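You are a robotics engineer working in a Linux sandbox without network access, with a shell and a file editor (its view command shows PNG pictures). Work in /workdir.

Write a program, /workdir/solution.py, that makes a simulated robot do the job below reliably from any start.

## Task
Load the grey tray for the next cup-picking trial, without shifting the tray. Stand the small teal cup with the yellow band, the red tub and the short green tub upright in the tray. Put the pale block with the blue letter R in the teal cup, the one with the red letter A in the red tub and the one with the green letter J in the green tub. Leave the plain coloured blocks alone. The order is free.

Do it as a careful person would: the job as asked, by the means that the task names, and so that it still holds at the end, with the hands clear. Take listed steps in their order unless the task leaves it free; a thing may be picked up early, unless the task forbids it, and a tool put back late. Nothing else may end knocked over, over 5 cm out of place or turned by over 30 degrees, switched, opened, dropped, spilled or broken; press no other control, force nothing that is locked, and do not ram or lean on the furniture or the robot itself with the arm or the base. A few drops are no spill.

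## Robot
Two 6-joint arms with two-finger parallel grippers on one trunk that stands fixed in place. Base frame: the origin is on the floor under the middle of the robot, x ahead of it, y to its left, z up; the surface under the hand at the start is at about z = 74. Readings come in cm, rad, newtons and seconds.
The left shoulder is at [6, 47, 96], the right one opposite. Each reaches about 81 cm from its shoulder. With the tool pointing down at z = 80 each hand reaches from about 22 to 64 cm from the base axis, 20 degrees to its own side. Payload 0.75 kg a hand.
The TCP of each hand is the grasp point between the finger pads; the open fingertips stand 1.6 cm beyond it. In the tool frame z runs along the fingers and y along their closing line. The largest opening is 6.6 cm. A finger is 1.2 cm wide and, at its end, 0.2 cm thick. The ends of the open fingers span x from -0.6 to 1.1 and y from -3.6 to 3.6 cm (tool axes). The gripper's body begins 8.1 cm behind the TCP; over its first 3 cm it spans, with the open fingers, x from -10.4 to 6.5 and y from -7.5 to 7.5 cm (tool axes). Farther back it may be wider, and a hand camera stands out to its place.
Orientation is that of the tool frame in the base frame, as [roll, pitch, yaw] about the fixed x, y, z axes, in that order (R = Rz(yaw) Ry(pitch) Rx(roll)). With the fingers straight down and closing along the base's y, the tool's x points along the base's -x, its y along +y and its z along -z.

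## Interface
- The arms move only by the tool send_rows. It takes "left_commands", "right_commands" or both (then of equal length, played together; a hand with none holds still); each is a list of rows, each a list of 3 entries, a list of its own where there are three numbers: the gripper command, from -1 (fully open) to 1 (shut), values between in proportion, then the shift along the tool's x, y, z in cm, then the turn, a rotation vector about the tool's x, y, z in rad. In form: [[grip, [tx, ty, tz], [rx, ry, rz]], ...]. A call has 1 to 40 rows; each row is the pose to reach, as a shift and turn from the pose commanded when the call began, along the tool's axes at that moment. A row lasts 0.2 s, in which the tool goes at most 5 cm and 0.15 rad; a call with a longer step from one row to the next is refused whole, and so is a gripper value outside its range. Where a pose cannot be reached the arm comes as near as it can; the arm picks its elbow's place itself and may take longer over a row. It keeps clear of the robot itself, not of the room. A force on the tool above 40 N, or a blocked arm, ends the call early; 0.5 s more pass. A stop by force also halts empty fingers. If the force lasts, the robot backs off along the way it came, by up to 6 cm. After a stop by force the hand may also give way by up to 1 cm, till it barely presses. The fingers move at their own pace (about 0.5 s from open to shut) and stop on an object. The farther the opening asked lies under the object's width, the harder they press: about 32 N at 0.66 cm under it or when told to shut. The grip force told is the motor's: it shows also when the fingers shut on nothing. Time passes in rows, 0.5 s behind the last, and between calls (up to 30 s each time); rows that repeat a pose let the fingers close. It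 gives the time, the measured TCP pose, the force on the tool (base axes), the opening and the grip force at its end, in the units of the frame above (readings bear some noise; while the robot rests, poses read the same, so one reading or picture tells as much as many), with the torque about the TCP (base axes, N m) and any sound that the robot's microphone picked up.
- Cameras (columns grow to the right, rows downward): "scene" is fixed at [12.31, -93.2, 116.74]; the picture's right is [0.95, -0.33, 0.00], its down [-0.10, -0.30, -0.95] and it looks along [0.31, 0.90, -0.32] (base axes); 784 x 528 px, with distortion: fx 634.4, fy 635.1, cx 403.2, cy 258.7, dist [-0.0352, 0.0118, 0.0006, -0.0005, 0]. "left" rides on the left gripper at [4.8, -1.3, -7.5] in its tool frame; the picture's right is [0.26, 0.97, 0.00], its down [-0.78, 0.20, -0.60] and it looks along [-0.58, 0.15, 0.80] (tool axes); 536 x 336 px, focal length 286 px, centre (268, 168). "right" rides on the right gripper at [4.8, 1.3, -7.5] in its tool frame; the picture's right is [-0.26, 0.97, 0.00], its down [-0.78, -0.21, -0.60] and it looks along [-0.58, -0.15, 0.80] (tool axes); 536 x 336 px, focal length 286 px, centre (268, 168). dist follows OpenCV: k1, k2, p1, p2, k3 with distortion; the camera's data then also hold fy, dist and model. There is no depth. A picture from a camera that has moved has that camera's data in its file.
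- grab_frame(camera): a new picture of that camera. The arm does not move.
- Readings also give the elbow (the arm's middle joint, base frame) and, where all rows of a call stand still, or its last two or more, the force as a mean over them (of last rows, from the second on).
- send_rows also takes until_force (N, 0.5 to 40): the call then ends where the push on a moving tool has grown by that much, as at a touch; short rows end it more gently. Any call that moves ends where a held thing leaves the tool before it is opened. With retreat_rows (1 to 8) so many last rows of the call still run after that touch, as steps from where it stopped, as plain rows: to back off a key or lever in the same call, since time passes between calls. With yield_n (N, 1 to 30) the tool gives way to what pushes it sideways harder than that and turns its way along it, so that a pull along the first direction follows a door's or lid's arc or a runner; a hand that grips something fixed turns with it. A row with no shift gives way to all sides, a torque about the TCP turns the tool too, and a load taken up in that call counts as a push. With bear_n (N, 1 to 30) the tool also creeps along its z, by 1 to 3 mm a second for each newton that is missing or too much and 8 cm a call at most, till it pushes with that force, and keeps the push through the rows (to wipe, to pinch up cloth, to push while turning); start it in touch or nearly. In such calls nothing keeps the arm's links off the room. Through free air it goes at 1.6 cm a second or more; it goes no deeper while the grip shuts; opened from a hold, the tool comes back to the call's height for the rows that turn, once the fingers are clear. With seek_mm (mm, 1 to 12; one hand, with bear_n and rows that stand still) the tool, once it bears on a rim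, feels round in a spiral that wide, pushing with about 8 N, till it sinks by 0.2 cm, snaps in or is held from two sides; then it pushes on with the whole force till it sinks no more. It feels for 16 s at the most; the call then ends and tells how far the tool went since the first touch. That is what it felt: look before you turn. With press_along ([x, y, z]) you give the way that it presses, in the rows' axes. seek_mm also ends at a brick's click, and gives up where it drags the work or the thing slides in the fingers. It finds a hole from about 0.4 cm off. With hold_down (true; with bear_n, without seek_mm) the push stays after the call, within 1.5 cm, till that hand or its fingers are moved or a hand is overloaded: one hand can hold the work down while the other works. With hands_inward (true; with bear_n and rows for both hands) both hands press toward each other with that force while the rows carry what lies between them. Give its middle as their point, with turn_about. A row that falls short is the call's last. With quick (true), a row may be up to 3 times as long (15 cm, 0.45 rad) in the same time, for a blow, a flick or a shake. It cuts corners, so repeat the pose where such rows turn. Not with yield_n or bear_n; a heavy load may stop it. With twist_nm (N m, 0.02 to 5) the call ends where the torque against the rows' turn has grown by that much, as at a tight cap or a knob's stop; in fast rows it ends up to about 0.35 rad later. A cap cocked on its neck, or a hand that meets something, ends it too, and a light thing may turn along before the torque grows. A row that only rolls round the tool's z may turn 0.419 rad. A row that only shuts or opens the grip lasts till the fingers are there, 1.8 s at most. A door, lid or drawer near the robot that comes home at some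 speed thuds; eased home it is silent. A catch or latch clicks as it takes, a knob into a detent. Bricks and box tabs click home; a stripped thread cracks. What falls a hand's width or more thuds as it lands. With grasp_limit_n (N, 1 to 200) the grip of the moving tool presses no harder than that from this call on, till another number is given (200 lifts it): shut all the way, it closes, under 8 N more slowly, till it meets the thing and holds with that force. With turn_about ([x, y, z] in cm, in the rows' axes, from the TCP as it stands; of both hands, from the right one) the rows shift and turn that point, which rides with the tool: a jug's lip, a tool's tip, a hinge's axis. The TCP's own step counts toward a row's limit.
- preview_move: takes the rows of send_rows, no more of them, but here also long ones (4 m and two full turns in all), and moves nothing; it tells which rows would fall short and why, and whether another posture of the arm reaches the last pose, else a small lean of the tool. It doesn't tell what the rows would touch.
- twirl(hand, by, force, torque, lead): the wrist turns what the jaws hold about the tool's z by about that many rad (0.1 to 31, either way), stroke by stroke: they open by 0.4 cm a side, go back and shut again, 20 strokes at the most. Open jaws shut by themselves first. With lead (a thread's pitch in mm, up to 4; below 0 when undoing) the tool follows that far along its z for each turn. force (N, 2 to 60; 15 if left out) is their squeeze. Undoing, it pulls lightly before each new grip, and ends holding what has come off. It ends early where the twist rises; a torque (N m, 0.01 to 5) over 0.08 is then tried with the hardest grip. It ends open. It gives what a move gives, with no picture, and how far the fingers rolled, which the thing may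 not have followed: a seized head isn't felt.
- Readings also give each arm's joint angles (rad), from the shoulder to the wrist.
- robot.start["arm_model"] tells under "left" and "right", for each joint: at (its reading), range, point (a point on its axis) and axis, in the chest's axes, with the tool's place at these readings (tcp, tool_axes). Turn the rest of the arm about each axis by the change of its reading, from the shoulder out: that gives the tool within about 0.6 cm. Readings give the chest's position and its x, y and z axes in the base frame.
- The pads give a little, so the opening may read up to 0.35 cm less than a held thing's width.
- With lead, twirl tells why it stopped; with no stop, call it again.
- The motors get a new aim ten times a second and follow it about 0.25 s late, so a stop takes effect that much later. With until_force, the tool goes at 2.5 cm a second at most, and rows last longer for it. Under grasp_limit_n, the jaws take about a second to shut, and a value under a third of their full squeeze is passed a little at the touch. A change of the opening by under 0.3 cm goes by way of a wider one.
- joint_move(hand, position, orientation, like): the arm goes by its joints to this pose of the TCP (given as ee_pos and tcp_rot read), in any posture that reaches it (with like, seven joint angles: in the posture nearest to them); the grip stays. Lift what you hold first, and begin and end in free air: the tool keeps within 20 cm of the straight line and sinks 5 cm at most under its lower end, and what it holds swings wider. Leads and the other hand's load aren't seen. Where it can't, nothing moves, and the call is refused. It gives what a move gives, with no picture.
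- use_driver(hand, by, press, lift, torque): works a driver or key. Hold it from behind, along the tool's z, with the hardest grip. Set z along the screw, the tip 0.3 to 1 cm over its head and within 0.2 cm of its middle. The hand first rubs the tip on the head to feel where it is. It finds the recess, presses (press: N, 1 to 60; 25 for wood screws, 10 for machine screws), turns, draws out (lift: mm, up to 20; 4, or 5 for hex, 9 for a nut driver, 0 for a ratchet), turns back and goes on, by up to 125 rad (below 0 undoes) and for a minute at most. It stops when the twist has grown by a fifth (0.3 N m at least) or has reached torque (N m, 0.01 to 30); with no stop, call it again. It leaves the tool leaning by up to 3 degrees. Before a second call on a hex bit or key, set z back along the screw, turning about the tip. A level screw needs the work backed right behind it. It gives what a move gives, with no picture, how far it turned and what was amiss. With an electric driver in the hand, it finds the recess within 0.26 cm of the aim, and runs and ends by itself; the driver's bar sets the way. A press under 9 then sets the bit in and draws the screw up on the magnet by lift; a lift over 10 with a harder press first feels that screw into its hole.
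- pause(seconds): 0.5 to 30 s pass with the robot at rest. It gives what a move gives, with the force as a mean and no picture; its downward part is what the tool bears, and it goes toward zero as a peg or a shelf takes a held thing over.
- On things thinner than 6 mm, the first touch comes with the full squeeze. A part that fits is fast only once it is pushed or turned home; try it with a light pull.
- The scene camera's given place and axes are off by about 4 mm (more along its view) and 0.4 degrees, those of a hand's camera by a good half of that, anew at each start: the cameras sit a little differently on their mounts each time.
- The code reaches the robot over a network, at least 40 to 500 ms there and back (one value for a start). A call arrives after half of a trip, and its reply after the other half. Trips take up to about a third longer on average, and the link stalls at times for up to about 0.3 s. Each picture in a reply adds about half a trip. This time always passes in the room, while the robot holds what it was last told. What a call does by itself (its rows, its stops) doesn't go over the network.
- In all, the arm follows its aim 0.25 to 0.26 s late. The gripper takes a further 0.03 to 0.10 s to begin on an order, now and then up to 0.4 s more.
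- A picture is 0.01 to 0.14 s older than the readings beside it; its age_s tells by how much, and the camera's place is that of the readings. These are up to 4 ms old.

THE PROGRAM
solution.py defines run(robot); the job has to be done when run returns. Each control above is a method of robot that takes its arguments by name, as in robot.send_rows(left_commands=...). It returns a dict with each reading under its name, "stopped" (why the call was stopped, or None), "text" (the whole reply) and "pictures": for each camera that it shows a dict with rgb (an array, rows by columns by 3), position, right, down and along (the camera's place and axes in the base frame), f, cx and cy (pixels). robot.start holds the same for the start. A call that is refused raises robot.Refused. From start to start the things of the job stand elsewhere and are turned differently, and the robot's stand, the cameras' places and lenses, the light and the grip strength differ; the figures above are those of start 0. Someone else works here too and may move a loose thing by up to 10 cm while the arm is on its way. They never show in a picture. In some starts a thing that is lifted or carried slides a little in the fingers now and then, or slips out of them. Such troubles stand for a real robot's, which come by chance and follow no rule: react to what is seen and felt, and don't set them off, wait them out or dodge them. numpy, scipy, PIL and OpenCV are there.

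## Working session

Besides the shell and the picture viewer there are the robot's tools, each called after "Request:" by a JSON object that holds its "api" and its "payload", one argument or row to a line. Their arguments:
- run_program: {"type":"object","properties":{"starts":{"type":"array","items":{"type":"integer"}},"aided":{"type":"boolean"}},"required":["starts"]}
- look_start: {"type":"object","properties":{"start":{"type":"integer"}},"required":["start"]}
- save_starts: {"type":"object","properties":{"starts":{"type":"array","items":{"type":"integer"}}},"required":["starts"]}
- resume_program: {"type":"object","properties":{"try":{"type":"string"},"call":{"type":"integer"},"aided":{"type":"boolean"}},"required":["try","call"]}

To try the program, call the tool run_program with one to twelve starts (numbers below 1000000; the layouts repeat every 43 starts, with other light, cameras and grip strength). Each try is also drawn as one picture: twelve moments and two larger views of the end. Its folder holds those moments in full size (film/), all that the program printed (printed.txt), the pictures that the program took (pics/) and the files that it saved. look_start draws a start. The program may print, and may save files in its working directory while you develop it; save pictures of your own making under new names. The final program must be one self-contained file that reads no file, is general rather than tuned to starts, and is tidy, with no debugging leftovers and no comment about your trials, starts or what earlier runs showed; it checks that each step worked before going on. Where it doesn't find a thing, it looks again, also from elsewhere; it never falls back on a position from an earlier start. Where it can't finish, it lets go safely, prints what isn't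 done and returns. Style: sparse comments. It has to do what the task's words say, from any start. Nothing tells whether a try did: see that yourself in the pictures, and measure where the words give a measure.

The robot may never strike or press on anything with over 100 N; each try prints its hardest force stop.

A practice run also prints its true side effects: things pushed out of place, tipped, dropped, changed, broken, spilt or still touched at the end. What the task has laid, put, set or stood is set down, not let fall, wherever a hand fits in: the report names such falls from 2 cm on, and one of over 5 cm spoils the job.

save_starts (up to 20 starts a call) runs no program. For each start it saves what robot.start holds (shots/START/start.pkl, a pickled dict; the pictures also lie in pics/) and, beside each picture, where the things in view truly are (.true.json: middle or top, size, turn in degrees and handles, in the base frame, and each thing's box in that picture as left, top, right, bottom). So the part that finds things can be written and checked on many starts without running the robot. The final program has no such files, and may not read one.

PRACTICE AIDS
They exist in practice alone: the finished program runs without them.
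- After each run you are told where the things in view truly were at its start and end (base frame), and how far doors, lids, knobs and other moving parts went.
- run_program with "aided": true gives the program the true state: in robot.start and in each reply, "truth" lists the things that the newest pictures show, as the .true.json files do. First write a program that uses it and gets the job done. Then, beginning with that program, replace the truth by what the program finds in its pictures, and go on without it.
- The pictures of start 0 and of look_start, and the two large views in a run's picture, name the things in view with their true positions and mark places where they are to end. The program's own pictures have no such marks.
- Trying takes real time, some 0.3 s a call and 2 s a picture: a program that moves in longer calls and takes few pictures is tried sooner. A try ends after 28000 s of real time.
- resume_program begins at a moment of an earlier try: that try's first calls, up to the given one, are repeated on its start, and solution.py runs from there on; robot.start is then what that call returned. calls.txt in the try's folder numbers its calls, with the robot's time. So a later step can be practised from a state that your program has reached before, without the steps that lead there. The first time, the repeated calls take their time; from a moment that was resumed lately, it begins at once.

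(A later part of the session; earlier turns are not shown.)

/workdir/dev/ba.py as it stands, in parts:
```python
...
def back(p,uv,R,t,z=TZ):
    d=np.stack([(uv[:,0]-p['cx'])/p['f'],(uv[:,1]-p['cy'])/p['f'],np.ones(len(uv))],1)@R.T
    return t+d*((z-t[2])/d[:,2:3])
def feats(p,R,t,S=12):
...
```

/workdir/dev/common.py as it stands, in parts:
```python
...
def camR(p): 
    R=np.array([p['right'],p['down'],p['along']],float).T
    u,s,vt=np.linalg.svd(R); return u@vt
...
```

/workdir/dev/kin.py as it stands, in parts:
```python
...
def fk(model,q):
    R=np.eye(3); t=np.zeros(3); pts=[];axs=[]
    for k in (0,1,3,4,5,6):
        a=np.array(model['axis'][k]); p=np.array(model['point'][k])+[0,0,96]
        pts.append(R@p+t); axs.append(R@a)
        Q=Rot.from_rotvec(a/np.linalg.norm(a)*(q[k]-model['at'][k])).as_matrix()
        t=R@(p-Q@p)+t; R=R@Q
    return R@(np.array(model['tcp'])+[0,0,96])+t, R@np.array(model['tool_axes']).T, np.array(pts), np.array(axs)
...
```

```bash
cd /workdir/dev; cat > e4.py <<'E'
from kin import *
from ba import feats,back
am=pickle.load(open('../shots/0/start.pkl','rb'))['arm_model']; h='left'
log=pickle.load(open('../runs/004_start0/log.pkl','rb'))
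def ik(p,R,q):
    q=q.copy()
    for it in range(30):
        p2,R2,pts,axs=fk(am[h],q)
        J=np.r_[np.cross(axs,p2-pts).T,axs.T*20]
        e=np.r_[p-p2,Rot.from_matrix(R@R2.T).as_rotvec()*20]
        q[[0,1,3,4,5,6]]+=np.linalg.solve(J.T@J+0.05*np.eye(6),J.T@e)
    return q
old=[l for l in pickle.load(open('../runs/003_start0/log.pkl','rb')) if l[0]!='scene']
R,t=pickle.load(open('/tmp/P_003_start0.pkl','rb'))
MP=[];MD=[]
for k in (1,3,4,5,6,12):
    p=old[k][2]['pictures']['left']; f=feats(p,R[k],t[k]); MP.append(back(p,f[0]+.5,R[k],t[k])); MD.append(f[2])
MP=np.concatenate(MP);MD=np.concatenate(MD)
for tag,p,Rc,r,f in log:
    q=np.array(r['left_joint angles']); qc=ik(p,Rc,q); p2,R2,pts,axs=fk(am[h],q)
    J=np.r_[np.cross(axs,p2-pts).T/100,axs.T]; tau=J.T@np.r_[r.get('left_mean force',r['left_contact_force']),r['left_torque']]
    s=''
    if f:
        P=f['pictures'][h]; F=feats(P,camR(P),P['position'])
        m=cv2.BFMatcher().match(F[2],MD); a=[x.queryIdx for x in m]; b=[x.trainIdx for x in m]
        K=np.array([[P['f'],0,267.5],[0,P['f'],167.5],[0,0,1]])
        ok,rv,tv,inl=cv2.solvePnPRansac(MP[b],F[0][a],K,None,reprojectionError=1.5,iterationsCount=3000,flags=cv2.SOLVEPNP_SQPNP)
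        Rt=cv2.Rodrigues(rv)[0].T; tt=-Rt@tv.ravel()
        s=f"n{len(inl)} rot{np.degrees(Rot.from_matrix(Rt@camR(P).T).as_rotvec())} dcam{tt-P['position']} q{q[[1,3,5]]}"
    print(tag,p.round(1),'e',np.array(r['left_ee_pos'])-p,'lag',np.round(1000*(qc-q)[[0,1,3,4,5,6]]).astype(int),'tau',tau[:3].round(1),s)
E
python3 e4.py | sed 's/  */ /g' | head -62
```

```text
jm [ 30. 10. 104.] e [ 0.03 -0.29 -1.77] lag [ -3 -39 -1 -1 0 -1] tau [ 0.7 -0.4 -5.2] 
go [ 30. 20. 104.] e [ 0.16 -0.43 -1.22] lag [ -4 -39 10 -2 -3 -4] tau [ 0.2 0.2 -4.3] 
go [ 40. 10. 100.] e [-0.28 0.12 -2.04] lag [ -2 27 -136 2 60 -1] tau [0.3 1.1 1.6] n67 rot[16.81 39.48 -0.17] dcam[ 28.84 -17.33 0.17] q[0.96 0.33 2.2 ]
pause [ 40. 10. 100.] e [-0.17 -0.01 -2.28] lag [ -2 -48 11 2 -5 -2] tau [ 0.4 0.1 -2.2] n86 rot[-4.81 -4.94 -2.15] dcam[-1.49 -0.42 -0.86] q[0.96 0.33 2.19]
pause [ 40. 10. 100.] e [-0.16 0.05 -2.41] lag [ -2 92 -281 3 140 2] tau [ 0.2 -0.2 -2.3] n91 rot[-4.66 -4.12 -2.46] dcam[-1.59 0.16 -1.07] q[0.97 0.33 2.2 ]
go [ 39. 11. 100.] e [-0.12 0.11 -0.78] lag [ -1 10 -46 2 26 0] tau [ 0.1 0.2 -1.9] n91 rot[14.12 44.72 -1.86] dcam[24.98 -8.87 -0.59] q[0.77 0.64 2.05]
go [ 40. 10. 100.] e [-0.22 0.29 -2.96] lag [ 0 -45 -28 1 -3 -2] tau [-0.2 1.2 -1.9] n70 rot[23.23 47.98 -1.78] dcam[ 27.53 -15.82 -2.12] q[0.73 0.78 1.87]
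go [46. 4. 96.] e [-2.37 2.2 -0.2 ] lag [ -2 31 -54 -3 -65 -5] tau [-0.5 0.3 0. ] n80 rot[-8.08 -7.31 -2.77] dcam[-0.14 -0.7 2.28] q[1.03 0.23 1.97]
go [47. 3. 96.] e [-3.21 3.06 -1.14] lag [ -3 -128 242 -2 -207 -6] tau [0. 2.7 0.8] n68 rot[-3.98 -5.3 -1.63] dcam[-0.64 -2.05 0.75] q[1.04 0.23 1.97]
go [48. 2. 96.] e [-4.27 4.11 -1.31] lag [ -4 495 -969 -2 375 -6] tau [0.1 2.2 0.5] n64 rot[-1.8 -3.73 -1.22] dcam[-0.69 -2.48 0.13] q[1.04 0.23 1.97]
go [44. 6. 96.] e [-4.07 4.39 0.7 ] lag [ 1 267 -456 -2 132 0] tau [-0.3 0.4 -1.6] 
dn [44. 6. 92.] e [-4.5 4.8 0.89] lag [ -1 241 -404 -2 90 0] tau [-0.2 0.1 2.8] 
dn [44. 6. 91.] e [-4.3 4.56 1.34] lag [ -1 238 -387 -2 88 -1] tau [-0.3 -2.6 -1.9] 
dn [44. 6. 90.] e [-4.38 4.62 1.32] lag [ -1 239 -387 -2 90 -1] tau [ 0. -2.6 -2.1] 
dn [44. 6. 89.] e [-4.4 4.66 1.41] lag [ -1 238 -382 -2 89 -1] tau [-0.5 -2.8 -2.1] 
dn [44. 6. 88.] e [-4.45 4.71 1.38] lag [ -1 235 -381 -2 89 -1] tau [-0.2 -2.7 -2. ] 
pause [44. 6. 88.] e [-4.49 4.72 1.19] lag [ -1 231 -383 -2 89 -1] tau [-0.1 -1.6 -0.4] 
up [44. 6. 88.5] e [-4.6 4.78 0.71] lag [ -1 228 -392 -2 95 -1] tau [-0.2 1.8 4.9] 
up [44. 6. 89.] e [-4.56 4.77 0.51] lag [ -3 225 -393 -2 96 -1] tau [-0.1 2.2 4.6] 
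up [44. 6. 89.5] e [-4.58 4.79 0.16] lag [ -3 222 -398 -2 99 -1] tau [-0.2 2.4 4.2] 
up [44. 6. 90.] e [-4.58 4.74 0.08] lag [ -3 220 -397 -2 97 -1] tau [-0.2 2.6 4.1] 
up [44. 6. 91.] e [-4.57 4.77 -0.37] lag [ -3 216 -406 -2 102 -1] tau [-0.2 3. 3.6] 
up [44. 6. 92.] e [-4.52 4.68 -0.61] lag [ -3 213 -408 -2 100 -1] tau [-0.1 3.2 2.9] 
up [44. 6. 93.] e [-4.47 4.62 -0.79] lag [ -3 213 -412 -2 102 -1] tau [0.2 3.2 2.5] 
up [44. 6. 94.] e [-4.37 4.54 -0.83] lag [ -3 214 -418 -2 103 -1] tau [0. 3.5 2.4] 
pause [44. 6. 94.] e [-4.34 4.5 -0.64] lag [ -3 218 -418 -2 103 -1] tau [ 0.1 2. -0.1] 
side [44.2 6.2 94. ] e [-4.42 4.41 -0.63] lag [ -6 218 -415 2 103 2] tau [ 0.4 0.8 -2.3] 
side [44.4 6.4 94. ] e [-4.35 4.44 -0.6 ] lag [ -2 217 -414 0 102 2] tau [ 0.3 0.3 -3.2] 
side [44.6 6.6 94. ] e [-4.38 4.35 -0.6 ] lag [ -4 216 -413 3 102 4] tau [ 0.3 1. -1.8] 
side [45. 7. 94.] e [-4.29 4.39 -0.54] lag [ 1 216 -410 -2 101 4] tau [ 0. 1.5 -1. ] 
side [45.4 7.4 94. ] e [-4.39 4.32 -0.51] lag [ -1 216 -408 0 99 3] tau [ 0.3 -0.3 -4.2] 
side [45.2 7.2 94. ] e [-4.25 4.46 -0.51] lag [ 2 217 -410 0 101 -2] tau [-0.2 0.5 -2.1] 
side [45. 7. 94.] e [-4.23 4.51 -0.43] lag [ 3 217 -407 2 96 -5] tau [-0.3 3. 2.8] 
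side [44.8 6.8 94. ] e [-4.16 4.53 -0.42] lag [ 3 217 -409 0 101 -2] tau [-0.2 0.4 -1.7] 
side [44.4 6.4 94. ] e [-4.17 4.57 -0.39] lag [ 2 220 -413 0 100 -6] tau [-0.3 2.7 2.7] 
side [44. 6. 94.] e [-4.15 4.62 -0.35] lag [ 3 221 -415 -3 101 -3] tau [-0.6 1.8 0.9] 
go [36. 16. 96.] e [-4.06 4.12 0.61] lag [ -1 132 -170 -3 -50 -2] tau [ 0.4 0. -4.4] 
dn [36. 16. 92.] e [-4.37 4.45 1.85] lag [ 1 175 -188 -3 -47 -1] tau [ 0.4 -1.5 -2.3] 
dn [36. 16. 91.] e [-4.27 4.45 2.15] lag [ 1 180 -189 -2 -47 -1] tau [ 0.1 -1.9 -1.8] 
dn [36. 16. 90.] e [-4.3 4.45 2.15] lag [ 1 179 -188 -2 -46 -1] tau [-0.1 -2.1 -1.9] 
dn [36. 16. 89.] e [-4.33 4.5 2.13] lag [ 1 181 -194 -2 -41 -1] tau [-0.1 -2. -1.8] 
dn [36. 16. 88.] e [-4.38 4.54 2.09] lag [ 1 182 -200 -2 -39 -1] tau [-0. -2. -1.9] 
pause [36. 16. 88.] e [-4.4 4.59 1.95] lag [ 1 180 -202 0 -37 -1] tau [-0.1 -1.6 -0.9] 
up [36. 16. 88.5] e [-4.53 4.74 1.48] lag [ 1 172 -208 0 -31 -1] tau [-0.1 1.2 3.5] 
up [36. 16. 89.] e [-4.54 4.74 1.23] lag [ 1 164 -207 0 -34 -1] tau [-0.2 1.8 3.4] 
up [36. 16. 89.5] e [-4.6 4.76 0.91] lag [ 1 157 -208 0 -34 -1] tau [-0.1 2.2 2.8] 
up [36. 16. 90.] e [-4.59 4.77 0.7 ] lag [ 1 150 -204 0 -38 -1] tau [0.1 2.7 2. ] 
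up [36. 16. 91.] e [-4.6 4.76 0.5 ] lag [ 1 147 -203 0 -38 -1] tau [0. 2.8 1.7] 
up [36. 16. 92.] e [-4.47 4.63 0.58] lag [ 1 144 -195 0 -41 -1] tau [0. 2.9 1.4] 
up [36. 16. 93.] e [-4.43 4.55 0.52] lag [ 1 141 -192 0 -46 -1] tau [-0. 2.8 1.7] 
up [36. 16. 94.] e [-4.39 4.52 0.49] lag [ 1 141 -190 0 -45 -1] tau [0.3 3. 1.8] 
pause [36. 16. 94.] e [-4.3 4.45 0.68] lag [ 1 143 -186 0 -47 -1] tau [0.1 2.4 1. ] 
side [36.2 16.2 94. ] e [-4.3 4.43 0.73] lag [ 1 143 -186 0 -47 1] tau [ 0.3 1.4 -1. ] 
side [36.4 16.4 94. ] e [-4.33 4.37 0.75] lag [ 1 144 -183 0 -47 5] tau [ 0.4 1.4 -0.9] 
side [36.6 16.6 94. ] e [-4.31 4.36 0.75] lag [ 1 144 -183 0 -49 5] tau [ 0.3 1.5 -0.8] 
side [37. 17. 94.] e [-4.28 4.37 0.78] lag [ 5 143 -183 0 -49 10] tau [ 0.2 1.2 -1.6] 
side [37.4 17.4 94. ] e [-4.29 4.38 0.8 ] lag [ 6 144 -183 3 -49 8] tau [ 0.4 1.7 -1. ] 
side [37.2 17.2 94. ] e [-4.18 4.52 0.84] lag [ 9 145 -183 3 -49 4] tau [-0.2 0.5 -2.8] 
side [37. 17. 94.] e [-4.2 4.52 0.83] lag [ 7 144 -184 3 -49 2] tau [-0.3 0.8 -2.2] 
side [36.8 16.8 94. ] e [-4.22 4.48 0.85] lag [ 6 146 -184 3 -49 0] tau [-0.3 0.9 -2.1] 
side [36.4 16.4 94. ] e [-4.24 4.48 0.86] lag [ 3 148 -185 3 -49 -4] tau [-0.3 1. -1.3] 
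side [36. 16. 94.] e [-4.23 4.53 0.88] lag [ 3 148 -186 3 -47 -6] tau [-0.4 1.3 -0.9] 
```

```bash
cd /workdir; cat > solution.py <<'E'
import numpy as np, pickle, time
from scipy.spatial.transform import Rotation as Rot
def down(yaw,lean=0):
    return Rot.from_euler('z',yaw).as_matrix()@Rot.from_euler('y',-lean).as_matrix()@np.diag([-1.,1,-1])
def rows_to(p0,R0,p1,R1,g,step=3.5,hold=0):
    d=R0.T@(p1-p0); w=Rot.from_matrix(R0.T@R1).as_rotvec()
    n=int(max(2,np.ceil(np.linalg.norm(d)/step*1.5),np.ceil(np.linalg.norm(w)/0.095)))
    s=0.5-0.5*np.cos(np.pi*np.arange(1,n+1)/n)
    rows=[[g,(d*k).tolist(),(w*k).tolist()] for k in s]
    return rows+[rows[-1]]*hold
def run(robot):
    log=[]; rng=np.random.default_rng(int(robot.start['right_ee_pos'][0]*100))
    for h,sg in (('left',1),('right',-1)):
        def P(v):
            rad,az,z,yaw,lean=v
            return np.array([6+rad*np.cos(az),sg*(47-rad*np.sin(az)),z]),down(-sg*az+yaw,lean)
        v=np.array([35,0.6,100,0,0.]); C=list(P(v))
        r=robot.joint_move(hand=h,position=C[0].tolist(),orientation=Rot.from_matrix(C[1]).as_euler('xyz').tolist())
        log.append((h,C[0],C[1],r))
        for k in range(44):
            if k%4==0: v=np.array([rng.uniform(24,56),rng.uniform(0.3,0.9),rng.uniform(88,92),rng.uniform(-.5,.5),rng.uniform(0,.3)])
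            else: v=v+rng.normal(size=5)*[1,0.02,1.5,0.03,0.02]*(1 if k%4==1 else 0.5); v[2]=np.clip(v[2],87,93); v[0]=min(v[0],57)
            p,R=P(v)
            r=robot.send_rows(**{h+'_commands':rows_to(*C,p,R,-1,hold=2)}); C=[p,R]
            if r['stopped']: print(r['stopped'])
            r.pop('truth',0); log.append((h,p,R,r))
        p,R=P([25,0,104,0,0]); robot.send_rows(**{h+'_commands':rows_to(*C,p,R,-1,hold=2)}) if h=='left' else 0
    pickle.dump((robot.start['arm_model'],log),open('log.pkl','wb'))
E
```

```text
(no output)
```

Request:
{"api": "run_program", "payload": {
  "starts": [0,2,12,48],
  "aided": true
}}

```text
start 0: the program ran to its end; ended at 160 s after 91 calls; force stops 0; side effects: none; picture: runs/005_start0/film.png
truly, at the start (base frame, cm): green bean tub middle [36.1, -44.3, 76.8], turned 100.0 degrees; grey tray top [47.0, -16.0, 74.3], turned -90.0 degrees; letter block middle [24.5, -20.1, 75.7], turned 170.0 degrees; small cup middle [49.0, -37.1, 78.0], turned 24.0 degrees; letter block middle [31.6, -17.1, 75.7], turned 102.0 degrees; red tomato tub middle [41.3, 6.4, 78.0], turned -179.0 degrees; letter block middle [25.9, 10.2, 75.7], turned 136.0 degrees; grey tray middle [47.0, -16.0, 75.7], turned -90.0 degrees; yellow wooden block middle [58.0, 9.0, 76.0], turned -76.0 degrees; blue wooden block middle [53.0, 20.0, 76.0], turned -93.0 degrees; green wooden block middle [47.0, 30.0, 76.0], turned -59.0 degrees
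truly, at the end (base frame, cm): green bean tub middle [36.1, -44.3, 76.8], turned 100.0 degrees; grey tray top [47.0, -16.0, 74.3], turned -90.0 degrees; letter block middle [24.5, -20.1, 75.7], turned 170.0 degrees; small cup middle [49.0, -37.1, 78.0], turned 24.0 degrees; letter block middle [31.6, -17.1, 75.7], turned 102.0 degrees; red tomato tub middle [41.3, 6.4, 78.0], turned -179.0 degrees; letter block middle [25.9, 10.2, 75.7], turned 136.0 degrees; grey tray middle [47.0, -16.0, 75.7], turned -90.0 degrees; yellow corn tub middle [48.0, 42.0, 76.8], turned -60.0 degrees; green wooden block middle [47.0, 30.0, 76.0], turned -59.0 degrees; foam windscreen middle [67.0, -31.7, 77.7], turned -26.0 degrees; yellow wooden block middle [58.0, 9.0, 76.0], turned -76.0 degrees; red wooden block middle [60.0, 30.0, 76.0], turned -90.0 degrees; blue wooden block middle [53.0, 20.0, 76.0], turned -93.0 degrees
truly, parts that move: microphone mute button slides from 0 (shut) to 2 (open) mm: -0 at the start, -0 to -0 on the way, -0 at the end

start 2: the program ran to its end; ended at 166 s after 91 calls; force stops 0; side effects: none; picture: runs/005_start2/film.png
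truly, at the start (base frame, cm): green bean tub middle [25.5, -44.6, 76.8], turned -68.0 degrees; grey tray top [52.0, -16.0, 74.3], turned -90.0 degrees; letter block middle [26.5, -12.2, 75.7], turned -146.0 degrees; small cup middle [39.1, -44.0, 78.0], turned -60.0 degrees; letter block middle [35.7, -10.3, 75.7], turned -110.0 degrees; red tomato tub middle [54.2, 6.6, 78.0], turned -141.0 degrees; letter block middle [40.1, 7.9, 75.7], turned -149.0 degrees; grey tray middle [52.0, -16.0, 75.7], turned -90.0 degrees; yellow wooden block middle [63.0, 9.0, 76.0], turned -76.0 degrees; blue wooden block middle [58.0, 20.0, 76.0], turned -93.0 degrees; green wooden block middle [52.0, 30.0, 76.0], turned -59.0 degrees
truly, at the end (base frame, cm): green bean tub middle [25.5, -44.6, 76.8], turned -68.0 degrees; grey tray top [52.0, -16.0, 74.3], turned -90.0 degrees; letter block middle [26.5, -12.2, 75.7], turned -146.0 degrees; small cup middle [39.1, -44.0, 78.0], turned -60.0 degrees; letter block middle [35.7, -10.3, 75.7], turned -110.0 degrees; red tomato tub middle [54.2, 6.6, 78.0], turned -141.0 degrees; letter block middle [40.1, 7.9, 75.7], turned -149.0 degrees; grey tray middle [52.0, -16.0, 75.7], turned -90.0 degrees; foam windscreen middle [72.0, -31.7, 77.7], turned -26.0 degrees; microphone middle [77.5, -34.4, 76.8], turned -26.0 degrees; yellow corn tub middle [53.0, 42.0, 76.8], turned -60.0 degrees; microphone mute button middle [80.6, -36.0, 78.3], slid to -0.0 (shut 0.0, open 0.2); yellow wooden block middle [63.0, 9.0, 76.0], turned -76.0 degrees; green wooden block middle [52.0, 30.0, 76.0], turned -59.0 degrees; blue wooden block middle [58.0, 20.0, 76.0], turned -93.0 degrees
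truly, parts that move: microphone mute button slides from 0 (shut) to 2 (open) mm: -0 at the start, -0 to -0 on the way, -0 at the end

start 12: the program ran to its end; ended at 159 s after 91 calls; force stops 0; side effects: none; picture: runs/005_start12/film.png
truly, at the start (base frame, cm): green bean tub middle [39.3, -36.4, 76.8], turned 133.0 degrees; grey tray top [61.3, -3.5, 74.3], turned -89.0 degrees; letter block middle [32.1, -3.2, 75.7], turned -148.0 degrees; small cup middle [51.1, -26.5, 78.0], turned -169.0 degrees; letter block middle [39.9, -17.1, 75.7], turned -54.0 degrees; red tomato tub middle [54.2, 29.2, 78.0], turned -110.0 degrees; letter block middle [44.6, 14.8, 75.7], turned 159.0 degrees; grey tray middle [61.3, -3.5, 75.7], turned -89.0 degrees
truly, at the end (base frame, cm): green bean tub middle [39.3, -36.4, 76.8], turned 133.0 degrees; grey tray top [61.3, -3.5, 74.3], turned -89.0 degrees; letter block middle [32.1, -3.2, 75.7], turned -148.0 degrees; small cup middle [51.1, -26.5, 78.0], turned -169.0 degrees; letter block middle [39.9, -17.1, 75.7], turned -54.0 degrees; red tomato tub middle [54.2, 29.2, 78.0], turned -110.0 degrees; letter block middle [44.6, 14.8, 75.7], turned 159.0 degrees; grey tray middle [61.3, -3.5, 75.7], turned -89.0 degrees; green wooden block middle [62.0, 40.0, 76.0], turned -59.0 degrees; yellow corn tub middle [63.0, 52.0, 76.8], turned -60.0 degrees
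truly, parts that move: yellow pole clamp slides from -547 (shut) to 514 (open) mm: -0 at the start, -0 to -0 on the way, -0 at the end

start 48: the program ran to its end; ended at 163 s after 91 calls; force stops 0; side effects: none; picture: runs/005_start48/film.png
truly, at the start (base frame, cm): green bean tub middle [31.7, -33.3, 76.8], turned 124.0 degrees; grey tray top [60.1, -9.9, 74.3], turned -172.0 degrees; letter block middle [23.7, -3.1, 75.7], turned 87.0 degrees; small cup middle [50.3, -37.4, 78.0], turned 64.0 degrees; letter block middle [35.6, -16.7, 75.7], turned -144.0 degrees; red tomato tub middle [40.8, 17.0, 78.0], turned -150.0 degrees; letter block middle [37.6, 7.1, 75.7], turned -46.0 degrees; grey tray middle [60.1, -9.9, 75.7], turned -172.0 degrees
truly, at the end (base frame, cm): green bean tub middle [31.7, -33.3, 76.8], turned 124.0 degrees; grey tray top [60.1, -9.9, 74.3], turned -172.0 degrees; letter block middle [23.7, -3.1, 75.7], turned 87.0 degrees; small cup middle [50.7, -43.6, 78.0], turned 64.0 degrees; letter block middle [35.6, -16.7, 75.7], turned -144.0 degrees; red tomato tub middle [40.8, 17.0, 78.0], turned -150.0 degrees; letter block middle [37.6, 7.1, 75.7], turned -46.0 degrees; grey tray middle [60.1, -9.9, 75.7], turned -172.0 degrees; yellow corn tub middle [53.0, 42.0, 76.8], turned -60.0 degrees; sponge middle [52.0, 63.0, 75.6]; green wooden block middle [52.0, 30.0, 76.0], turned -59.0 degrees; foam windscreen middle [72.0, -31.7, 77.7], turned -26.0 degrees
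truly, parts that move: microphone mute button slides from 0 (shut) to 2 (open) mm: -0 at the start, -0 to -0 on the way, -0 at the end
```

```bash
cd /workdir/dev; cat > e5.py <<'E'
from kin import *
def ik(m,p,R,q):
    q=q.copy()
    for it in range(8):
        p2,R2,pts,axs=fk(m,q)
        J=np.r_[np.cross(axs,p2-pts).T,axs.T*20]
        e=np.r_[p-p2,Rot.from_matrix(R@R2.T).as_rotvec()*20]
        q[[0,1,3,4,5,6]]+=np.linalg.solve(J.T@J+0.01*np.eye(6),J.T@e)
    return q
ALL={}
for s in (0,2,12,48):
  am,log=pickle.load(open(f'../runs/005_start{s}/log.pkl','rb'))
  for h in ('left','right'):
    Q=[];L=[];T=[];G=[]
    for hh,p,Rc,r in log:
        if hh!=h: continue
        q=np.array(r[h+'_joint angles']); qc=ik(am[h],p,Rc,q); p2,R2,pts,axs=fk(am[h],q)
        J=np.r_[np.cross(axs,p2-pts).T/100,axs.T]; T.append(J.T@np.r_[r[h+'_contact_force'],r[h+'_torque']])
        Q.append(q[[0,1,3,4,5,6]]);L.append((qc-q)[[0,1,3,4,5,6]]*1000)
    Q,L,T=map(np.array,(Q,L,T)); dq=np.diff(Q,axis=0,prepend=Q[:1])*1000
    a,b,c=np.sin(Q[:,1]+.197),np.sin(Q[:,1]+Q[:,2]),np.sin(Q[:,1]+Q[:,2]+Q[:,4]); one=a*0+1
    ALL[s,h]=(Q,L,T,dq)
    out=f'{s} {h[0]}'
    for j,B in ((0,[one]),(1,[a,b]),(2,[b]),(4,[one,c])):
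        big=abs(dq[:,j])>6
        A=np.stack([T[:,j]]+B,1); x=np.linalg.lstsq(A,L[:,j],rcond=None)[0]
        A2=np.stack([np.sign(dq[:,j])]+B,1)[big]; y=np.linalg.lstsq(A2,L[big,j],rcond=None)[0]
        out+=f'\n    j{j+1} tau:{x} sd{np.std(A@x-L[:,j]):.1f} sgn:{y} sd{np.std(A2@y-L[big,j]):.1f} n{big.sum()}'
    print(out)
pickle.dump(ALL,open('/tmp/fr.pkl','wb'))
Q,L,T,dq=ALL[2,'right']
for k in range(8,24): print(Q[k,1:3],'dq',dq[k,:3].round(),'lag',L[k].round(),'tau',T[k,:3])
E
python3 e5.py | sed 's/  */ /g'
```

```text
0 l
 j1 tau:[-4.17 -0.04] sd2.5 sgn:[1.8 0.14] sd2.4 n27
 j2 tau:[ -0.14 -0.34 -12.07] sd13.2 sgn:[ 14.57 -12.28 -13.05] sd3.5 n29
 j3 tau:[-1.5 -6.93] sd3.9 sgn:[ 5.81 -8.63] sd3.7 n33
 j5 tau:[ 0.16 1.93 -16.1 ] sd5.7 sgn:[ 3.9 1.78 -12.51] sd4.0 n33
0 r
 j1 tau:[-5.3 -0.76] sd2.6 sgn:[ 2.3 -1.17] sd2.0 n33
 j2 tau:[ -1.35 -6.52 -13.21] sd14.0 sgn:[ 15.95 -18.06 -13.77] sd4.2 n23
 j3 tau:[-1.84 -5.29] sd4.1 sgn:[ 6.68 -7.19] sd4.5 n34
 j5 tau:[ 0.93 -1.25 1.73] sd4.5 sgn:[ 3.57 -0.21 0.93] sd3.6 n41
2 l
 j1 tau:[-3.19 0.26] sd2.3 sgn:[0.94 0.35] sd2.4 n28
 j2 tau:[ -3.39 20.69 -27.27] sd12.3 sgn:[ 16.54 -10.66 -16.1 ] sd3.3 n27
 j3 tau:[-1.27 -6.59] sd5.4 sgn:[ 5.35 -6.64] sd5.1 n32
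 j5 tau:[ 0.38 0.51 -10.45] sd5.1 sgn:[ 3.21 0.89 -17.99] sd4.3 n36
2 r
 j1 tau:[-3.56 1.99] sd3.1 sgn:[1.95 1.93] sd2.4 n28
 j2 tau:[ 2.83 4.6 -23.61] sd13.8 sgn:[ 18.08 -24.59 -11.25] sd2.6 n25
 j3 tau:[-1.61 -6.88] sd4.2 sgn:[ 7.84 -7.69] sd3.6 n35
 j5 tau:[ 0.04 3.44 -16.24] sd4.1 sgn:[ 1.7 3.08 -15.4 ] sd3.4 n37
12 l
 j1 tau:[-5.4 0.33] sd2.1 sgn:[ 1.95 -0.2 ] sd1.8 n29
 j2 tau:[ -2.62 -0.34 -24.88] sd15.9 sgn:[ 18.53 -24.23 -10.41] sd3.1 n26
 j3 tau:[-1.56 -6.33] sd3.6 sgn:[ 6.96 -6.98] sd3.7 n34
 j5 tau:[ 0.3 0.69 -10.94] sd4.0 sgn:[ 2.71 0.05 -5.28] sd3.2 n38
12 r
 j1 tau:[-4.83 0.43] sd2.7 sgn:[2.52 0.44] sd1.6 n32
 j2 tau:[ 1.13 5.17 -21.57] sd15.0 sgn:[ 17.66 -21.34 -12.84] sd3.6 n28
 j3 tau:[-1.58 -4.85] sd3.5 sgn:[ 7.17 -6.35] sd4.0 n34
 j5 tau:[ 0.71 -4.21 21.64] sd4.2 sgn:[ 3.11 -1.53 6.29] sd3.8 n40
48 l
 j1 tau:[-5.92 -0.24] sd2.2 sgn:[ 2.67 -0.3 ] sd1.2 n32
 j2 tau:[ 1.2 -12.81 -20.89] sd14.8 sgn:[ 17.45 -19.83 -12.78] sd3.0 n26
 j3 tau:[-1.55 -6.17] sd3.0 sgn:[ 7.48 -7.18] sd3.0 n34
 j5 tau:[ 0.7 1.4 -10.18] sd3.8 sgn:[ 3.11 0.66 -5.69] sd2.5 n36
48 r
 j1 tau:[-4.92 0.52] sd2.6 sgn:[2.55 0.44] sd1.7 n28
 j2 tau:[ 0.18 1.58 -22.98] sd14.6 sgn:[ 14.73 -5.79 -17.63] sd7.3 n29
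 j3 tau:[-1.65 -8.01] sd3.9 sgn:[ 7.05 -8.91] sd4.0 n34
 j5 tau:[ 0.67 1.99 -4.88] sd4.4 sgn:[ 3.37 1.96 -0.31] sd3.2 n38
[0.36 1.58] dq [-18. 0. -19.] lag [ -1. -6. -22. -1. 7. 12.] tau [0.51 1.65 5.28]
[0.05 2.09] dq [ -24. -305. 509.] lag [ 3. -36. 4. -3. 4. 8.] tau [-0.31 -0.14 -5.05]
[0.04 2.12] dq [ 24. -14. 21.] lag [ 7. -34. 2. -7. 1. -0.] tau [-0.33 0.15 -4.72]
[0.04 2.1 ] dq [ 0. 0. -15.] lag [ 4. -22. -17. -0. 9. -4.] tau [-0.23 2.4 3.32]
[0.04 2.08] dq [ -5. 0. -20.] lag [ 5. -7. -15. -3. 7. 7.] tau [0.24 1.68 5.15]
[-0.25 2.49] dq [-169. -287. 409.] lag [ -0. -22. 1. -3. -8. 8.] tau [ 0.53 -0.21 -4.33]
[-0.33 2.48] dq [-40. -78. -12.] lag [ -1. -24. -18. -0. 8. 1.] tau [-0.24 2.12 2.28]
[-0.38 2.46] dq [ -7. -47. -20.] lag [ 3. -22. -18. 2. 6. 5.] tau [0.29 2.18 2.11]
[-0.42 2.46] dq [ 3. -44. 0.] lag [ 8. -21. 1. -1. 4. 8.] tau [-0.07 -0.36 -4.44]
[-0.07 2.25] dq [ 183. 349. -207.] lag [ 2. 6. -17. 4. -3. -7.] tau [-0.3 1.07 4.81]
[-0.07 2.24] dq [-28. 0. -14.] lag [ 3. -7. -16. -5. -3. 8.] tau [0.28 1.97 4.61]
[-0.06 2.23] dq [-5. 7. -9.] lag [ 3. 4. -18. -6. 1. 13.] tau [0.4 0.75 4.14]
[-0.06 2.18] dq [ -5. 4. -45.] lag [ 2. 6. -19. -6. 3. 10.] tau [0.24 1.04 5.07]
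[0.26 1.85] dq [ 286. 323. -332.] lag [ 10. -4. -17. -4. 0. 7.] tau [-0.19 1.28 5.86]
[0.26 1.87] dq [-17. 0. 21.] lag [ 2. -20. 1. -1. -0. 6.] tau [ 0.15 -1.07 -3.44]
[0.26 1.87] dq [5. 0. 0.] lag [ 10. -10. -12. -5. 1. 10.] tau [-0.31 1.41 4.22]
```

```bash
mkdir -p /workdir/src; cd /workdir/src; cat > a_head.py <<'E'
"""Stand three cups in the grey tray, each with its letter block inside. Lengths in cm, angles in rad."""
import cv2
import numpy as np
from scipy import ndimage
from scipy.optimize import least_squares
from scipy.spatial.distance import cdist
from scipy.spatial.transform import Rotation

TABLE = 74.0
MAX_GAP = 6.6
DOWN = np.diag([-1.0, 1.0, -1.0])


class Trouble(Exception):
    """A step did not go as planned."""


def rot(axis, angle):
    """Rotation matrices about axis 0, 1 or 2."""
    angle = np.asarray(angle, float)
    i, j = (axis + 1) % 3, (axis + 2) % 3
    R = np.zeros(angle.shape + (3, 3))
    R[..., axis, axis] = 1
    R[..., i, i] = R[..., j, j] = np.cos(angle)
    R[..., j, i], R[..., i, j] = np.sin(angle), -np.sin(angle)
    return R


def wrap(angle):
    return (angle + np.pi) % (2 * np.pi) - np.pi


def frame(pose):
    """Place and axes of the tool for poses (x, y, z, heading, lean, side lean)."""
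    pose = np.asarray(pose, float)
    return pose[..., :3], rot(2, pose[..., 3]) @ rot(1, -pose[..., 4]) @ rot(0, pose[..., 5]) @ DOWN


E
cat > b_arm.py <<'E'
class Arm:
    """One arm: kinematics, the errors of its readings, and moves that allow for sag and friction."""

    PLAY = np.array([0.002, 0.015, 0.006, 0.002, 0.0025, 0.004])
    LOW = np.array([-2.9, -1.4, 0.33, -2.6, 0.2, -2.85])
    HIGH = np.array([2.9, 1.38, 2.8, 2.6, 2.08, 2.85])

    def __init__(self, robot, name):
        self.robot, self.name, self.side = robot, name, 1 if name == "left" else -1
        model = robot.start["arm_model"][name]
        points = np.array([model["point"][k] for k in (1, 3, 5)] + [model["tcp"]])
        self.shoulder = points[0] + robot.start["chest position"]
        self.links = np.linalg.norm(np.diff(points, axis=0), axis=1)
        self.errors = np.zeros(15)
        self.play = np.zeros(6)
        self.opening = MAX_GAP
        self.read(robot.start)
        p, R = self.forward(self.joints)
        eye, axes = camera_frame(robot.start["pictures"][name])
        self.mount = R.T @ (eye - p), R.T @ axes

    def forward(self, q):
        upper, fore, hand = self.links
        swing, elbow = rot(2, q[..., 0]), rot(1, q[..., 1] + q[..., 2])
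        wrist = upper * (swing @ rot(1, q[..., 1]))[..., 2] + fore * (swing @ elbow)[..., 2]
        R = swing @ elbow @ rot(2, q[..., 3]) @ rot(1, q[..., 4]) @ rot(2, q[..., 5])
        return self.shoulder + wrist + hand * R[..., 2], R

    def inverse(self, p, R):
        upper, fore, hand = self.links
        w = p - hand * R[..., 2] - self.shoulder
        swing = np.arctan2(w[..., 1], w[..., 0])
        bend = np.arccos(np.clip(((w * w).sum(-1) - upper ** 2 - fore ** 2) / (2 * upper * fore), -1, 1))
        lift = np.arctan2(np.hypot(w[..., 0], w[..., 1]), w[..., 2])
        lift = lift - np.arctan2(fore * np.sin(bend), upper + fore * np.cos(bend))
        M = rot(1, -lift - bend) @ rot(2, -swing) @ R
        return np.stack([swing, lift, bend, np.arctan2(M[..., 1, 2], M[..., 0, 2]),
                         np.arccos(np.clip(M[..., 2, 2], -1, 1)), np.arctan2(M[..., 2, 1], -M[..., 2, 0])], -1)

    def tool(self, q):
        """Where the tool truly is at these joint readings."""
        p, R = self.forward(q + self.errors[:6])
        return p + self.errors[6:9], R

    def camera(self, q):
        p, R = self.tool(q)
        twist = Rotation.from_rotvec(self.errors[12:]).as_matrix()
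        return p + R @ (self.mount[0] + self.errors[9:12]), R @ twist @ self.mount[1]

    def joints_for(self, poses):
        p, R = frame(poses)
        return self.inverse(p - self.errors[6:9], R) - self.errors[:6]

    def reaches(self, poses):
        q = self.joints_for(poses)
        true_bend = q[..., 2] + self.errors[2]
        return ((q > self.LOW) & (q < self.HIGH)).all(-1) & (true_bend > self.LOW[2])

    def bearing(self, xy):
        return np.arctan2(xy[..., 1] - self.shoulder[1], xy[..., 0] - self.shoulder[0])

    def unwound(self, poses):
        """The same poses, each heading counted from the way the arm points."""
        poses = np.array(poses, float)
        bearing = self.bearing(poses)
        poses[..., 3] = bearing + wrap(poses[..., 3] - bearing)
        return poses

    @property
    def pose(self):
        p, R = self.tool(self.joints)
        heading, pitch, side = Rotation.from_matrix(R @ DOWN).as_euler("ZYX")
        return self.unwound([*p, heading, -pitch, side])

    def read(self, reply):
        R = Rotation.from_euler("xyz", reply[self.name + "_tcp_rot"]).as_matrix()
        self.joints = self.inverse(np.array(reply[self.name + "_ee_pos"], float), R)
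        self.gap = reply[self.name + "_finger_gap"]

    @staticmethod
    def sag(q):
        upper, fore = np.sin(q[..., 1]), np.sin(q[..., 1] + q[..., 2])
        lag = np.zeros(q.shape)
        lag[..., 1], lag[..., 2] = -0.020 * upper - 0.0125 * fore, -0.0073 * fore
        return lag

    def send(self, path, **options):
        """Play joint readings as rows, each joint led by its sag and by the play of its friction."""
        play, last, aims = self.play, self.joints, []
        for q in path:
            play = np.clip(play + 6 * (q - last), -self.PLAY, self.PLAY)
            aims.append(q + self.sag(q) + play)
            last = q
        p0, R0 = self.forward(self.joints + self.sag(self.joints) + self.play)
        p, R = self.forward(np.array(aims))
        turns = Rotation.from_matrix(R0.T @ R).as_rotvec()
        grip = float(np.clip(1 - 2 * self.opening / MAX_GAP, -1, 1))
        rows = [[grip, shift.tolist(), turn.tolist()] for shift, turn in zip((p - p0) @ R0, turns)]
        reply = self.robot.send_rows(**{self.name + "_commands": rows}, **options)
        self.read(reply)
        self.play = np.clip(aims[-1] - self.joints - self.sag(self.joints), -self.PLAY, self.PLAY)
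        if reply["stopped"]:
            self.play = np.zeros(6)
        return reply["stopped"]

    def move(self, *poses, speed=3.5, **options):
        """Go through the poses in straight lines; speed in cm a row. Returns why it stopped, if it did."""
        knots = np.array([self.pose] + [self.unwound(pose) for pose in poses])
        steps = np.diff(knots, axis=0)
        rows = np.maximum(np.linalg.norm(steps[:, :3], axis=1) / speed, np.linalg.norm(steps[:, 3:], axis=1) / 0.11)
        marks = np.r_[0, np.cumsum(rows + 1e-6)]
        count = int(np.ceil(marks[-1])) + 2
        pace = np.minimum(np.minimum(np.arange(1, count + 1), np.arange(count, 0, -1)), 3.0)
        along = np.cumsum(pace) / pace.sum() * marks[-1]
        path = self.joints_for(np.stack([np.interp(along, marks, knot) for knot in knots.T], -1))
        path = np.r_[path, path[-1:]]
        for part in np.array_split(path, int(np.ceil(len(path) / 26))):
            stopped = self.send(part, **options)
            if stopped:
                return stopped
        return None

    def grip(self, opening, rows=3):
        self.opening = opening
        return self.send([self.joints] * rows)


E
cat > c_view.py <<'E'
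def camera_frame(picture):
    u, _, vt = np.linalg.svd(np.array([picture[k] for k in ("right", "down", "along")], float).T)
    return np.array(picture["position"], float), u @ vt


class View:
    """A picture with its camera's pose."""

    def __init__(self, picture, arm=None):
        self.picture, self.rgb, self.arm = picture, np.asarray(picture["rgb"]), arm
        self.eye, self.axes = camera_frame(picture)
        if arm:
            R = self.axes @ arm.mount[1].T
            self.joints, self.gap = arm.inverse(self.eye - R @ arm.mount[0], R), arm.gap
            self.place()

    def place(self):
        self.eye, self.axes = self.arm.camera(self.joints)

    def project(self, points):
        pic = self.picture
        c = (points - self.eye) @ self.axes
        depth = np.maximum(c[..., 2], 1e-3)
        x, y = np.clip(c[..., 0] / depth, -1.5, 1.5), np.clip(c[..., 1] / depth, -1.5, 1.5)
        if pic.get("dist") is not None:
            k1, k2, p1, p2, k3 = pic["dist"]
            r2 = x * x + y * y
            s = 1 + r2 * (k1 + r2 * (k2 + r2 * k3))
            x, y = x * s + 2 * p1 * x * y + p2 * (r2 + 2 * x * x), y * s + p1 * (r2 + 2 * y * y) + 2 * p2 * x * y
        u, v = pic["f"] * x + pic["cx"] - 0.5, pic.get("fy", pic["f"]) * y + pic["cy"] - 0.5
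        return np.where(c[..., 2] > 1, u, -99).astype(np.float32), v.astype(np.float32)

    def sample(self, image, points):
        return cv2.remap(image, *self.project(points), cv2.INTER_LINEAR)


def plane(xs, ys, z):
    x, y = np.meshgrid(xs, ys, indexing="ij")
    return np.stack([x, y, np.full(x.shape, z)], -1)


def rough_wood(rgb):
    smooth = cv2.GaussianBlur(rgb.astype(np.float32), (0, 0), 1.5) + 3
    a, b = np.log(smooth[..., 0] / smooth[..., 1]), np.log(smooth[..., 1] / smooth[..., 2])
    wood = (a > 0.03) & (a < 0.45) & (b > 0.15) & (b < 0.85) & (smooth[..., 1] > 60)
    if wood.sum() < 500:
        return wood
    return ((abs(a - np.median(a[wood])) < 0.13) & (abs(b - np.median(b[wood])) < 0.22)
            & (smooth[..., 1] > 0.55 * np.median(smooth[..., 1][wood])))


def grain(view, scale=11, half=28):
    """Features of the wood grain, found in a view from above: rays, places and descriptors."""
    middle = view.eye + view.axes[:, 2] * (TABLE - view.eye[2]) / view.axes[2, 2]
    ticks = np.arange(-half, half, 1 / scale)
    points = plane(middle[0] + ticks, middle[1] + ticks, TABLE)
    wood = cv2.morphologyEx(rough_wood(view.rgb).astype(np.uint8), cv2.MORPH_CLOSE, np.ones((3, 3)))
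    wood = view.sample(cv2.erode(wood, np.ones((9, 9)), borderValue=0), points)
    wood[np.linalg.norm(points - view.eye, axis=-1) > 58] = 0
    grey = view.sample(view.rgb.astype(np.float32) @ np.float32([0.2, 0.4, 0.4]), points) * wood
    mean = cv2.GaussianBlur(grey, (0, 0), 9) / (cv2.GaussianBlur(wood.astype(np.float32), (0, 0), 9) + 1e-3)
    detail = np.clip(128 + 700 * wood * (grey / (mean + 1) - 1), 0, 255).astype(np.uint8)
    sift = cv2.SIFT_create(1500, contrastThreshold=0.015, edgeThreshold=25)
    keys, descriptors = sift.detectAndCompute(detail, cv2.erode(wood, np.ones((5, 5))))
    if len(keys) < 20:
        return None
    places = middle[:2] - half + (np.array([key.pt[::-1] for key in keys]) - 0.25) / scale
    rays = (np.c_[places, np.full(len(places), TABLE)] - view.eye) @ view.axes
    return rays / rays[:, 2:], places, descriptors / np.linalg.norm(descriptors, axis=1, keepdims=True)


def match(first, second, gate):
    """Pairs of rays that show the same spots of grain."""
    unlike = np.where(cdist(first[1], second[1]) < gate, 1 - first[2] @ second[2].T, 1.0)
    two = np.partition(unlike, 1, axis=1)
    i = np.flatnonzero(two[:, 0] < 0.66 * two[:, 1])
    j = unlike[i].argmin(1)
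    if len(i) < 12:
        return None
    _, fits = cv2.findHomography(first[1][i], second[1][j], cv2.RANSAC, 0.15)
    keep = np.random.default_rng(0).permutation(np.flatnonzero(fits))[:60]
    return (first[0][i[keep]], second[0][j[keep]]) if len(keep) >= 12 else None


def calibrate(arms, views):
    """Fit the arms' reading errors so that the grain of the table falls together in all views."""
    spread = np.r_[0.02, 0.008, 0.008, 0.06, 0.06, 0.06, [0.3] * 3, [0.25] * 3, [0.005] * 3]
    ties = np.zeros(len(views))
    for gate in (11, 3):
        features = [grain(view) for view in views]
        pairs = [(i, j, match(features[i], features[j], gate))
                 for i in range(len(views)) for j in range(i) if features[i] and features[j]]
        pairs = [(i, j, rays) for i, j, rays in pairs if rays]
        if not pairs:
            break
        index = np.concatenate([np.tile([i, j], (len(rays[0]), 1)) for i, j, rays in pairs])
        rays = np.concatenate([np.stack(rays, 1) for _, _, rays in pairs])

        def misfit(x):
            for arm, errors in zip(arms, x.reshape(len(arms), -1)):
                arm.errors = errors * spread
            for view in views:
                view.place()
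            eyes = np.array([view.eye for view in views])[index]
            ways = np.einsum("nkij,nkj->nki", np.array([view.axes for view in views])[index], rays)
            depth = (TABLE - eyes[..., 2:]) / ways[..., 2:]
            spots = (eyes + ways * depth)[..., :2]
            return (spots[:, 0] - spots[:, 1]) * 280 / np.linalg.norm(depth, axis=1)

        x = np.concatenate([arm.errors / spread for arm in arms])
        for tolerance in (30, 8, 3, 1.5, 1, 1, 1):
            miss = misfit(x)
            weight = 0.3 / (1 + (miss * miss).sum(1, keepdims=True) / tolerance ** 2)
            x = least_squares(lambda y: np.r_[(misfit(y) * weight).ravel(), y], x, method="lm", max_nfev=70).x
        good = np.linalg.norm(misfit(x), axis=1) < 1.5
        ties = np.bincount(index[good].ravel(), minlength=len(views))
    return ties


E
cd ../dev; cat > build.sh <<'E'
#!/bin/bash
# build.sh [extra file]: joins the parts into ../solution.py
cd /workdir/src; cat [a-y]_*.py "$@" > ../solution.py
E
chmod +x build.sh; ./build.sh; cat > e6.py <<'E'
import sys,time; sys.path.insert(0,'..')
from solution import *
import pickle
np.set_printoptions(precision=2,suppress=True,linewidth=200)
class Rb: pass
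for s in (0,2,12):
    run=f'003_start{s}'
    rb=Rb(); rb.start=pickle.load(open(f'../shots/{s}/start.pkl','rb'))
    arms=[Arm(rb,'left'),Arm(rb,'right')]
    log=[l for l in pickle.load(open(f'../runs/{run}/log.pkl','rb')) if l[0]!='scene']
    R,t=pickle.load(open(f'/tmp/P_{run}.pkl','rb'))
    V=[View(f['pictures'][h],arms[h=='right']) for h,r,f in log]
    t0=time.time()
    ties=calibrate(arms,[V[k] for k in (0,2,3,7,8,12,15,17,18,22,23,27)])
    print(run,ties,round(time.time()-t0,1),arms[0].links,arms[0].mount[0])
    for a in arms: print('  ',np.degrees(a.errors[:6]),a.errors[6:9],a.errors[9:12],np.degrees(a.errors[12:]))
    E=[]
    for k,v in enumerate(V):
        v.place(); E.append(np.r_[np.degrees(Rotation.from_matrix(v.axes@R[k].T).as_rotvec()),v.eye-t[k]])
    E=np.array(E); print('   med',np.median(E,0),'mad',np.median(abs(E-np.median(E,0)),0),'90%',np.percentile(abs(E-np.median(E,0)),90,axis=0))
E
python3 e6.py
```

```text
Traceback (most recent call last):
  File "/workdir/dev/e6.py", line 14, in <module>
    ties=calibrate(arms,[V[k] for k in (0,2,3,7,8,12,15,17,18,22,23,27)])
  File "/workdir/dev/../solution.py", line 255, in calibrate
    features = [grain(view) for view in views]
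                ~~~~~^^^^^^
  File "/workdir/dev/../solution.py", line 227, in grain
    detail = np.clip(128 + 700 * wood * (grey / (mean + 1) - 1), 0, 255).astype(np.uint8)
                           ~~~~^~~~~~
OverflowError: Python integer 700 out of bounds for uint8
```

```bash
cd /workdir/dev; sed -i 's/128 + 700 \* wood/128 + 700.0 * wood/' ../src/c_view.py; ./build.sh; python3 e6.py
```

```text
003_start0 [239 349 263 344 169 214 203 291 290 377 370 119] 9.0 [30.58 30.   19.98] [ 4.77 -1.27 -7.58]
   [-1.78  0.36 -0.39  1.13 -5.84  2.08] [-0.18  0.19  0.08] [-0.13 -0.1   0.04] [-0.   -0.22  0.03]
   [-2.45 -0.21  0.07  2.72  1.92  4.32] [ 0.18 -0.19  0.03] [-0.21 -0.25  0.12] [0.05 0.01 0.05]
   med [-0.06 -0.25 -1.43  0.51 -0.6   0.04] mad [0.04 0.06 0.05 0.35 0.19 0.07] 90% [0.12 0.17 0.09 0.87 0.36 0.13]
003_start2 [293 383 283 344  52 152 251 326 363 420 118 145] 8.1 [30.59 30.   19.97] [ 4.77 -1.32 -7.6 ]
   [ 0.28  0.01  0.04 -1.05  0.8  -0.1 ] [-0.    0.08 -0.09] [-0.1   0.02  0.21] [ 0.06 -0.    0.  ]
   [-0.38 -0.09  0.    1.13  1.29 -2.15] [ 0.   -0.08  0.12] [ 0.15 -0.03 -0.35] [ 0.05 -0.03 -0.01]
   med [-0.03 -0.04 -0.01 -0.38 -0.03  0.04] mad [0.1  0.04 0.02 0.02 0.06 0.04] 90% [0.17 0.13 0.07 0.09 0.12 0.09]
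003_start12 [386 442 380 468  49 221 291 389 424 384 115 253] 7.6 [30.59 30.   19.97] [ 4.75 -1.28 -7.57]
   [-0.01  0.   -0.2  -0.46 -1.12  0.27] [-0.07  0.21 -0.08] [ 0.28 -0.04  0.04] [-0.13  0.09 -0.  ]
   [-1.72 -0.37  0.1   4.9   0.03 -1.76] [ 0.07 -0.21  0.  ] [-0.25 -0.01  0.48] [-0.1   0.14 -0.02]
   med [-0.09 -0.13 -0.22  0.17  0.1   0.03] mad [0.11 0.12 0.06 0.17 0.05 0.04] 90% [0.28 0.21 0.11 0.21 0.13 0.08]
```

```bash
cd /workdir/dev; cat > x1.py <<'E'
import pickle
def run(robot):
    arm=Arm(robot,'right'); log=[]
    def shot(tag):
        f=robot.grab_frame(camera='scene')['pictures']['scene']; g=robot.grab_frame(camera='right')['pictures']['right']
        log.append((tag,arm.pose,arm.gap,f,g))
    def go(p,**k):
        s=arm.move(p,**k); print(np.round(arm.pose-arm.unwound(p),2),s)
    go([30,-60,104,1.08,-0.26,0])
    for g in (6.6,5.0,3.4,2.0,0):
        arm.grip(g,5); shot('x')
    arm.grip(3.4,5)
    go([30,-60,104,1.08-0.785,-0.18,0.18]); shot('d')
    go([30,-60,104,1.08-1.571,0,0.26]); shot('y')
    pickle.dump(log,open('log.pkl','wb'))
E
./build.sh ../dev/x1.py
```

```text
(no output)
```

Request:
{"api": "run_program", "payload": {
  "starts": [0],
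  "aided": true
}}

```text
start 0: the program ran to its end; ended at 21 s after 23 calls; force stops 0; side effects: none; picture: runs/006_start0/film.png
truly, at the start (base frame, cm): green bean tub middle [36.1, -44.3, 76.8], turned 100.0 degrees; grey tray top [47.0, -16.0, 74.3], turned -90.0 degrees; letter block middle [24.5, -20.1, 75.7], turned 170.0 degrees; small cup middle [49.0, -37.1, 78.0], turned 24.0 degrees; letter block middle [31.6, -17.1, 75.7], turned 102.0 degrees; red tomato tub middle [41.3, 6.4, 78.0], turned -179.0 degrees; letter block middle [25.9, 10.2, 75.7], turned 136.0 degrees; grey tray middle [47.0, -16.0, 75.7], turned -90.0 degrees; yellow wooden block middle [58.0, 9.0, 76.0], turned -76.0 degrees; blue wooden block middle [53.0, 20.0, 76.0], turned -93.0 degrees; green wooden block middle [47.0, 30.0, 76.0], turned -59.0 degrees
truly, at the end (base frame, cm): green bean tub middle [36.1, -44.3, 76.8], turned 100.0 degrees; grey tray top [47.0, -16.0, 74.3], turned -90.0 degrees; letter block middle [24.5, -20.1, 75.7], turned 170.0 degrees; small cup middle [49.0, -37.1, 78.0], turned 24.0 degrees; letter block middle [31.6, -17.1, 75.7], turned 102.0 degrees; red tomato tub middle [41.3, 6.4, 78.0], turned -179.0 degrees; letter block middle [25.9, 10.2, 75.7], turned 136.0 degrees; grey tray middle [47.0, -16.0, 75.7], turned -90.0 degrees; yellow wooden block middle [58.0, 9.0, 76.0], turned -76.0 degrees; blue wooden block middle [53.0, 20.0, 76.0], turned -93.0 degrees; green wooden block middle [47.0, 30.0, 76.0], turned -59.0 degrees
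[ 0.03  0.03 -0.13  0.    0.    0.01] None
[ 0.14 -0.07 -0.09  0.    0.   -0.  ] None
[-0.04 -0.05  0.03  0.   -0.01 -0.01] None
```

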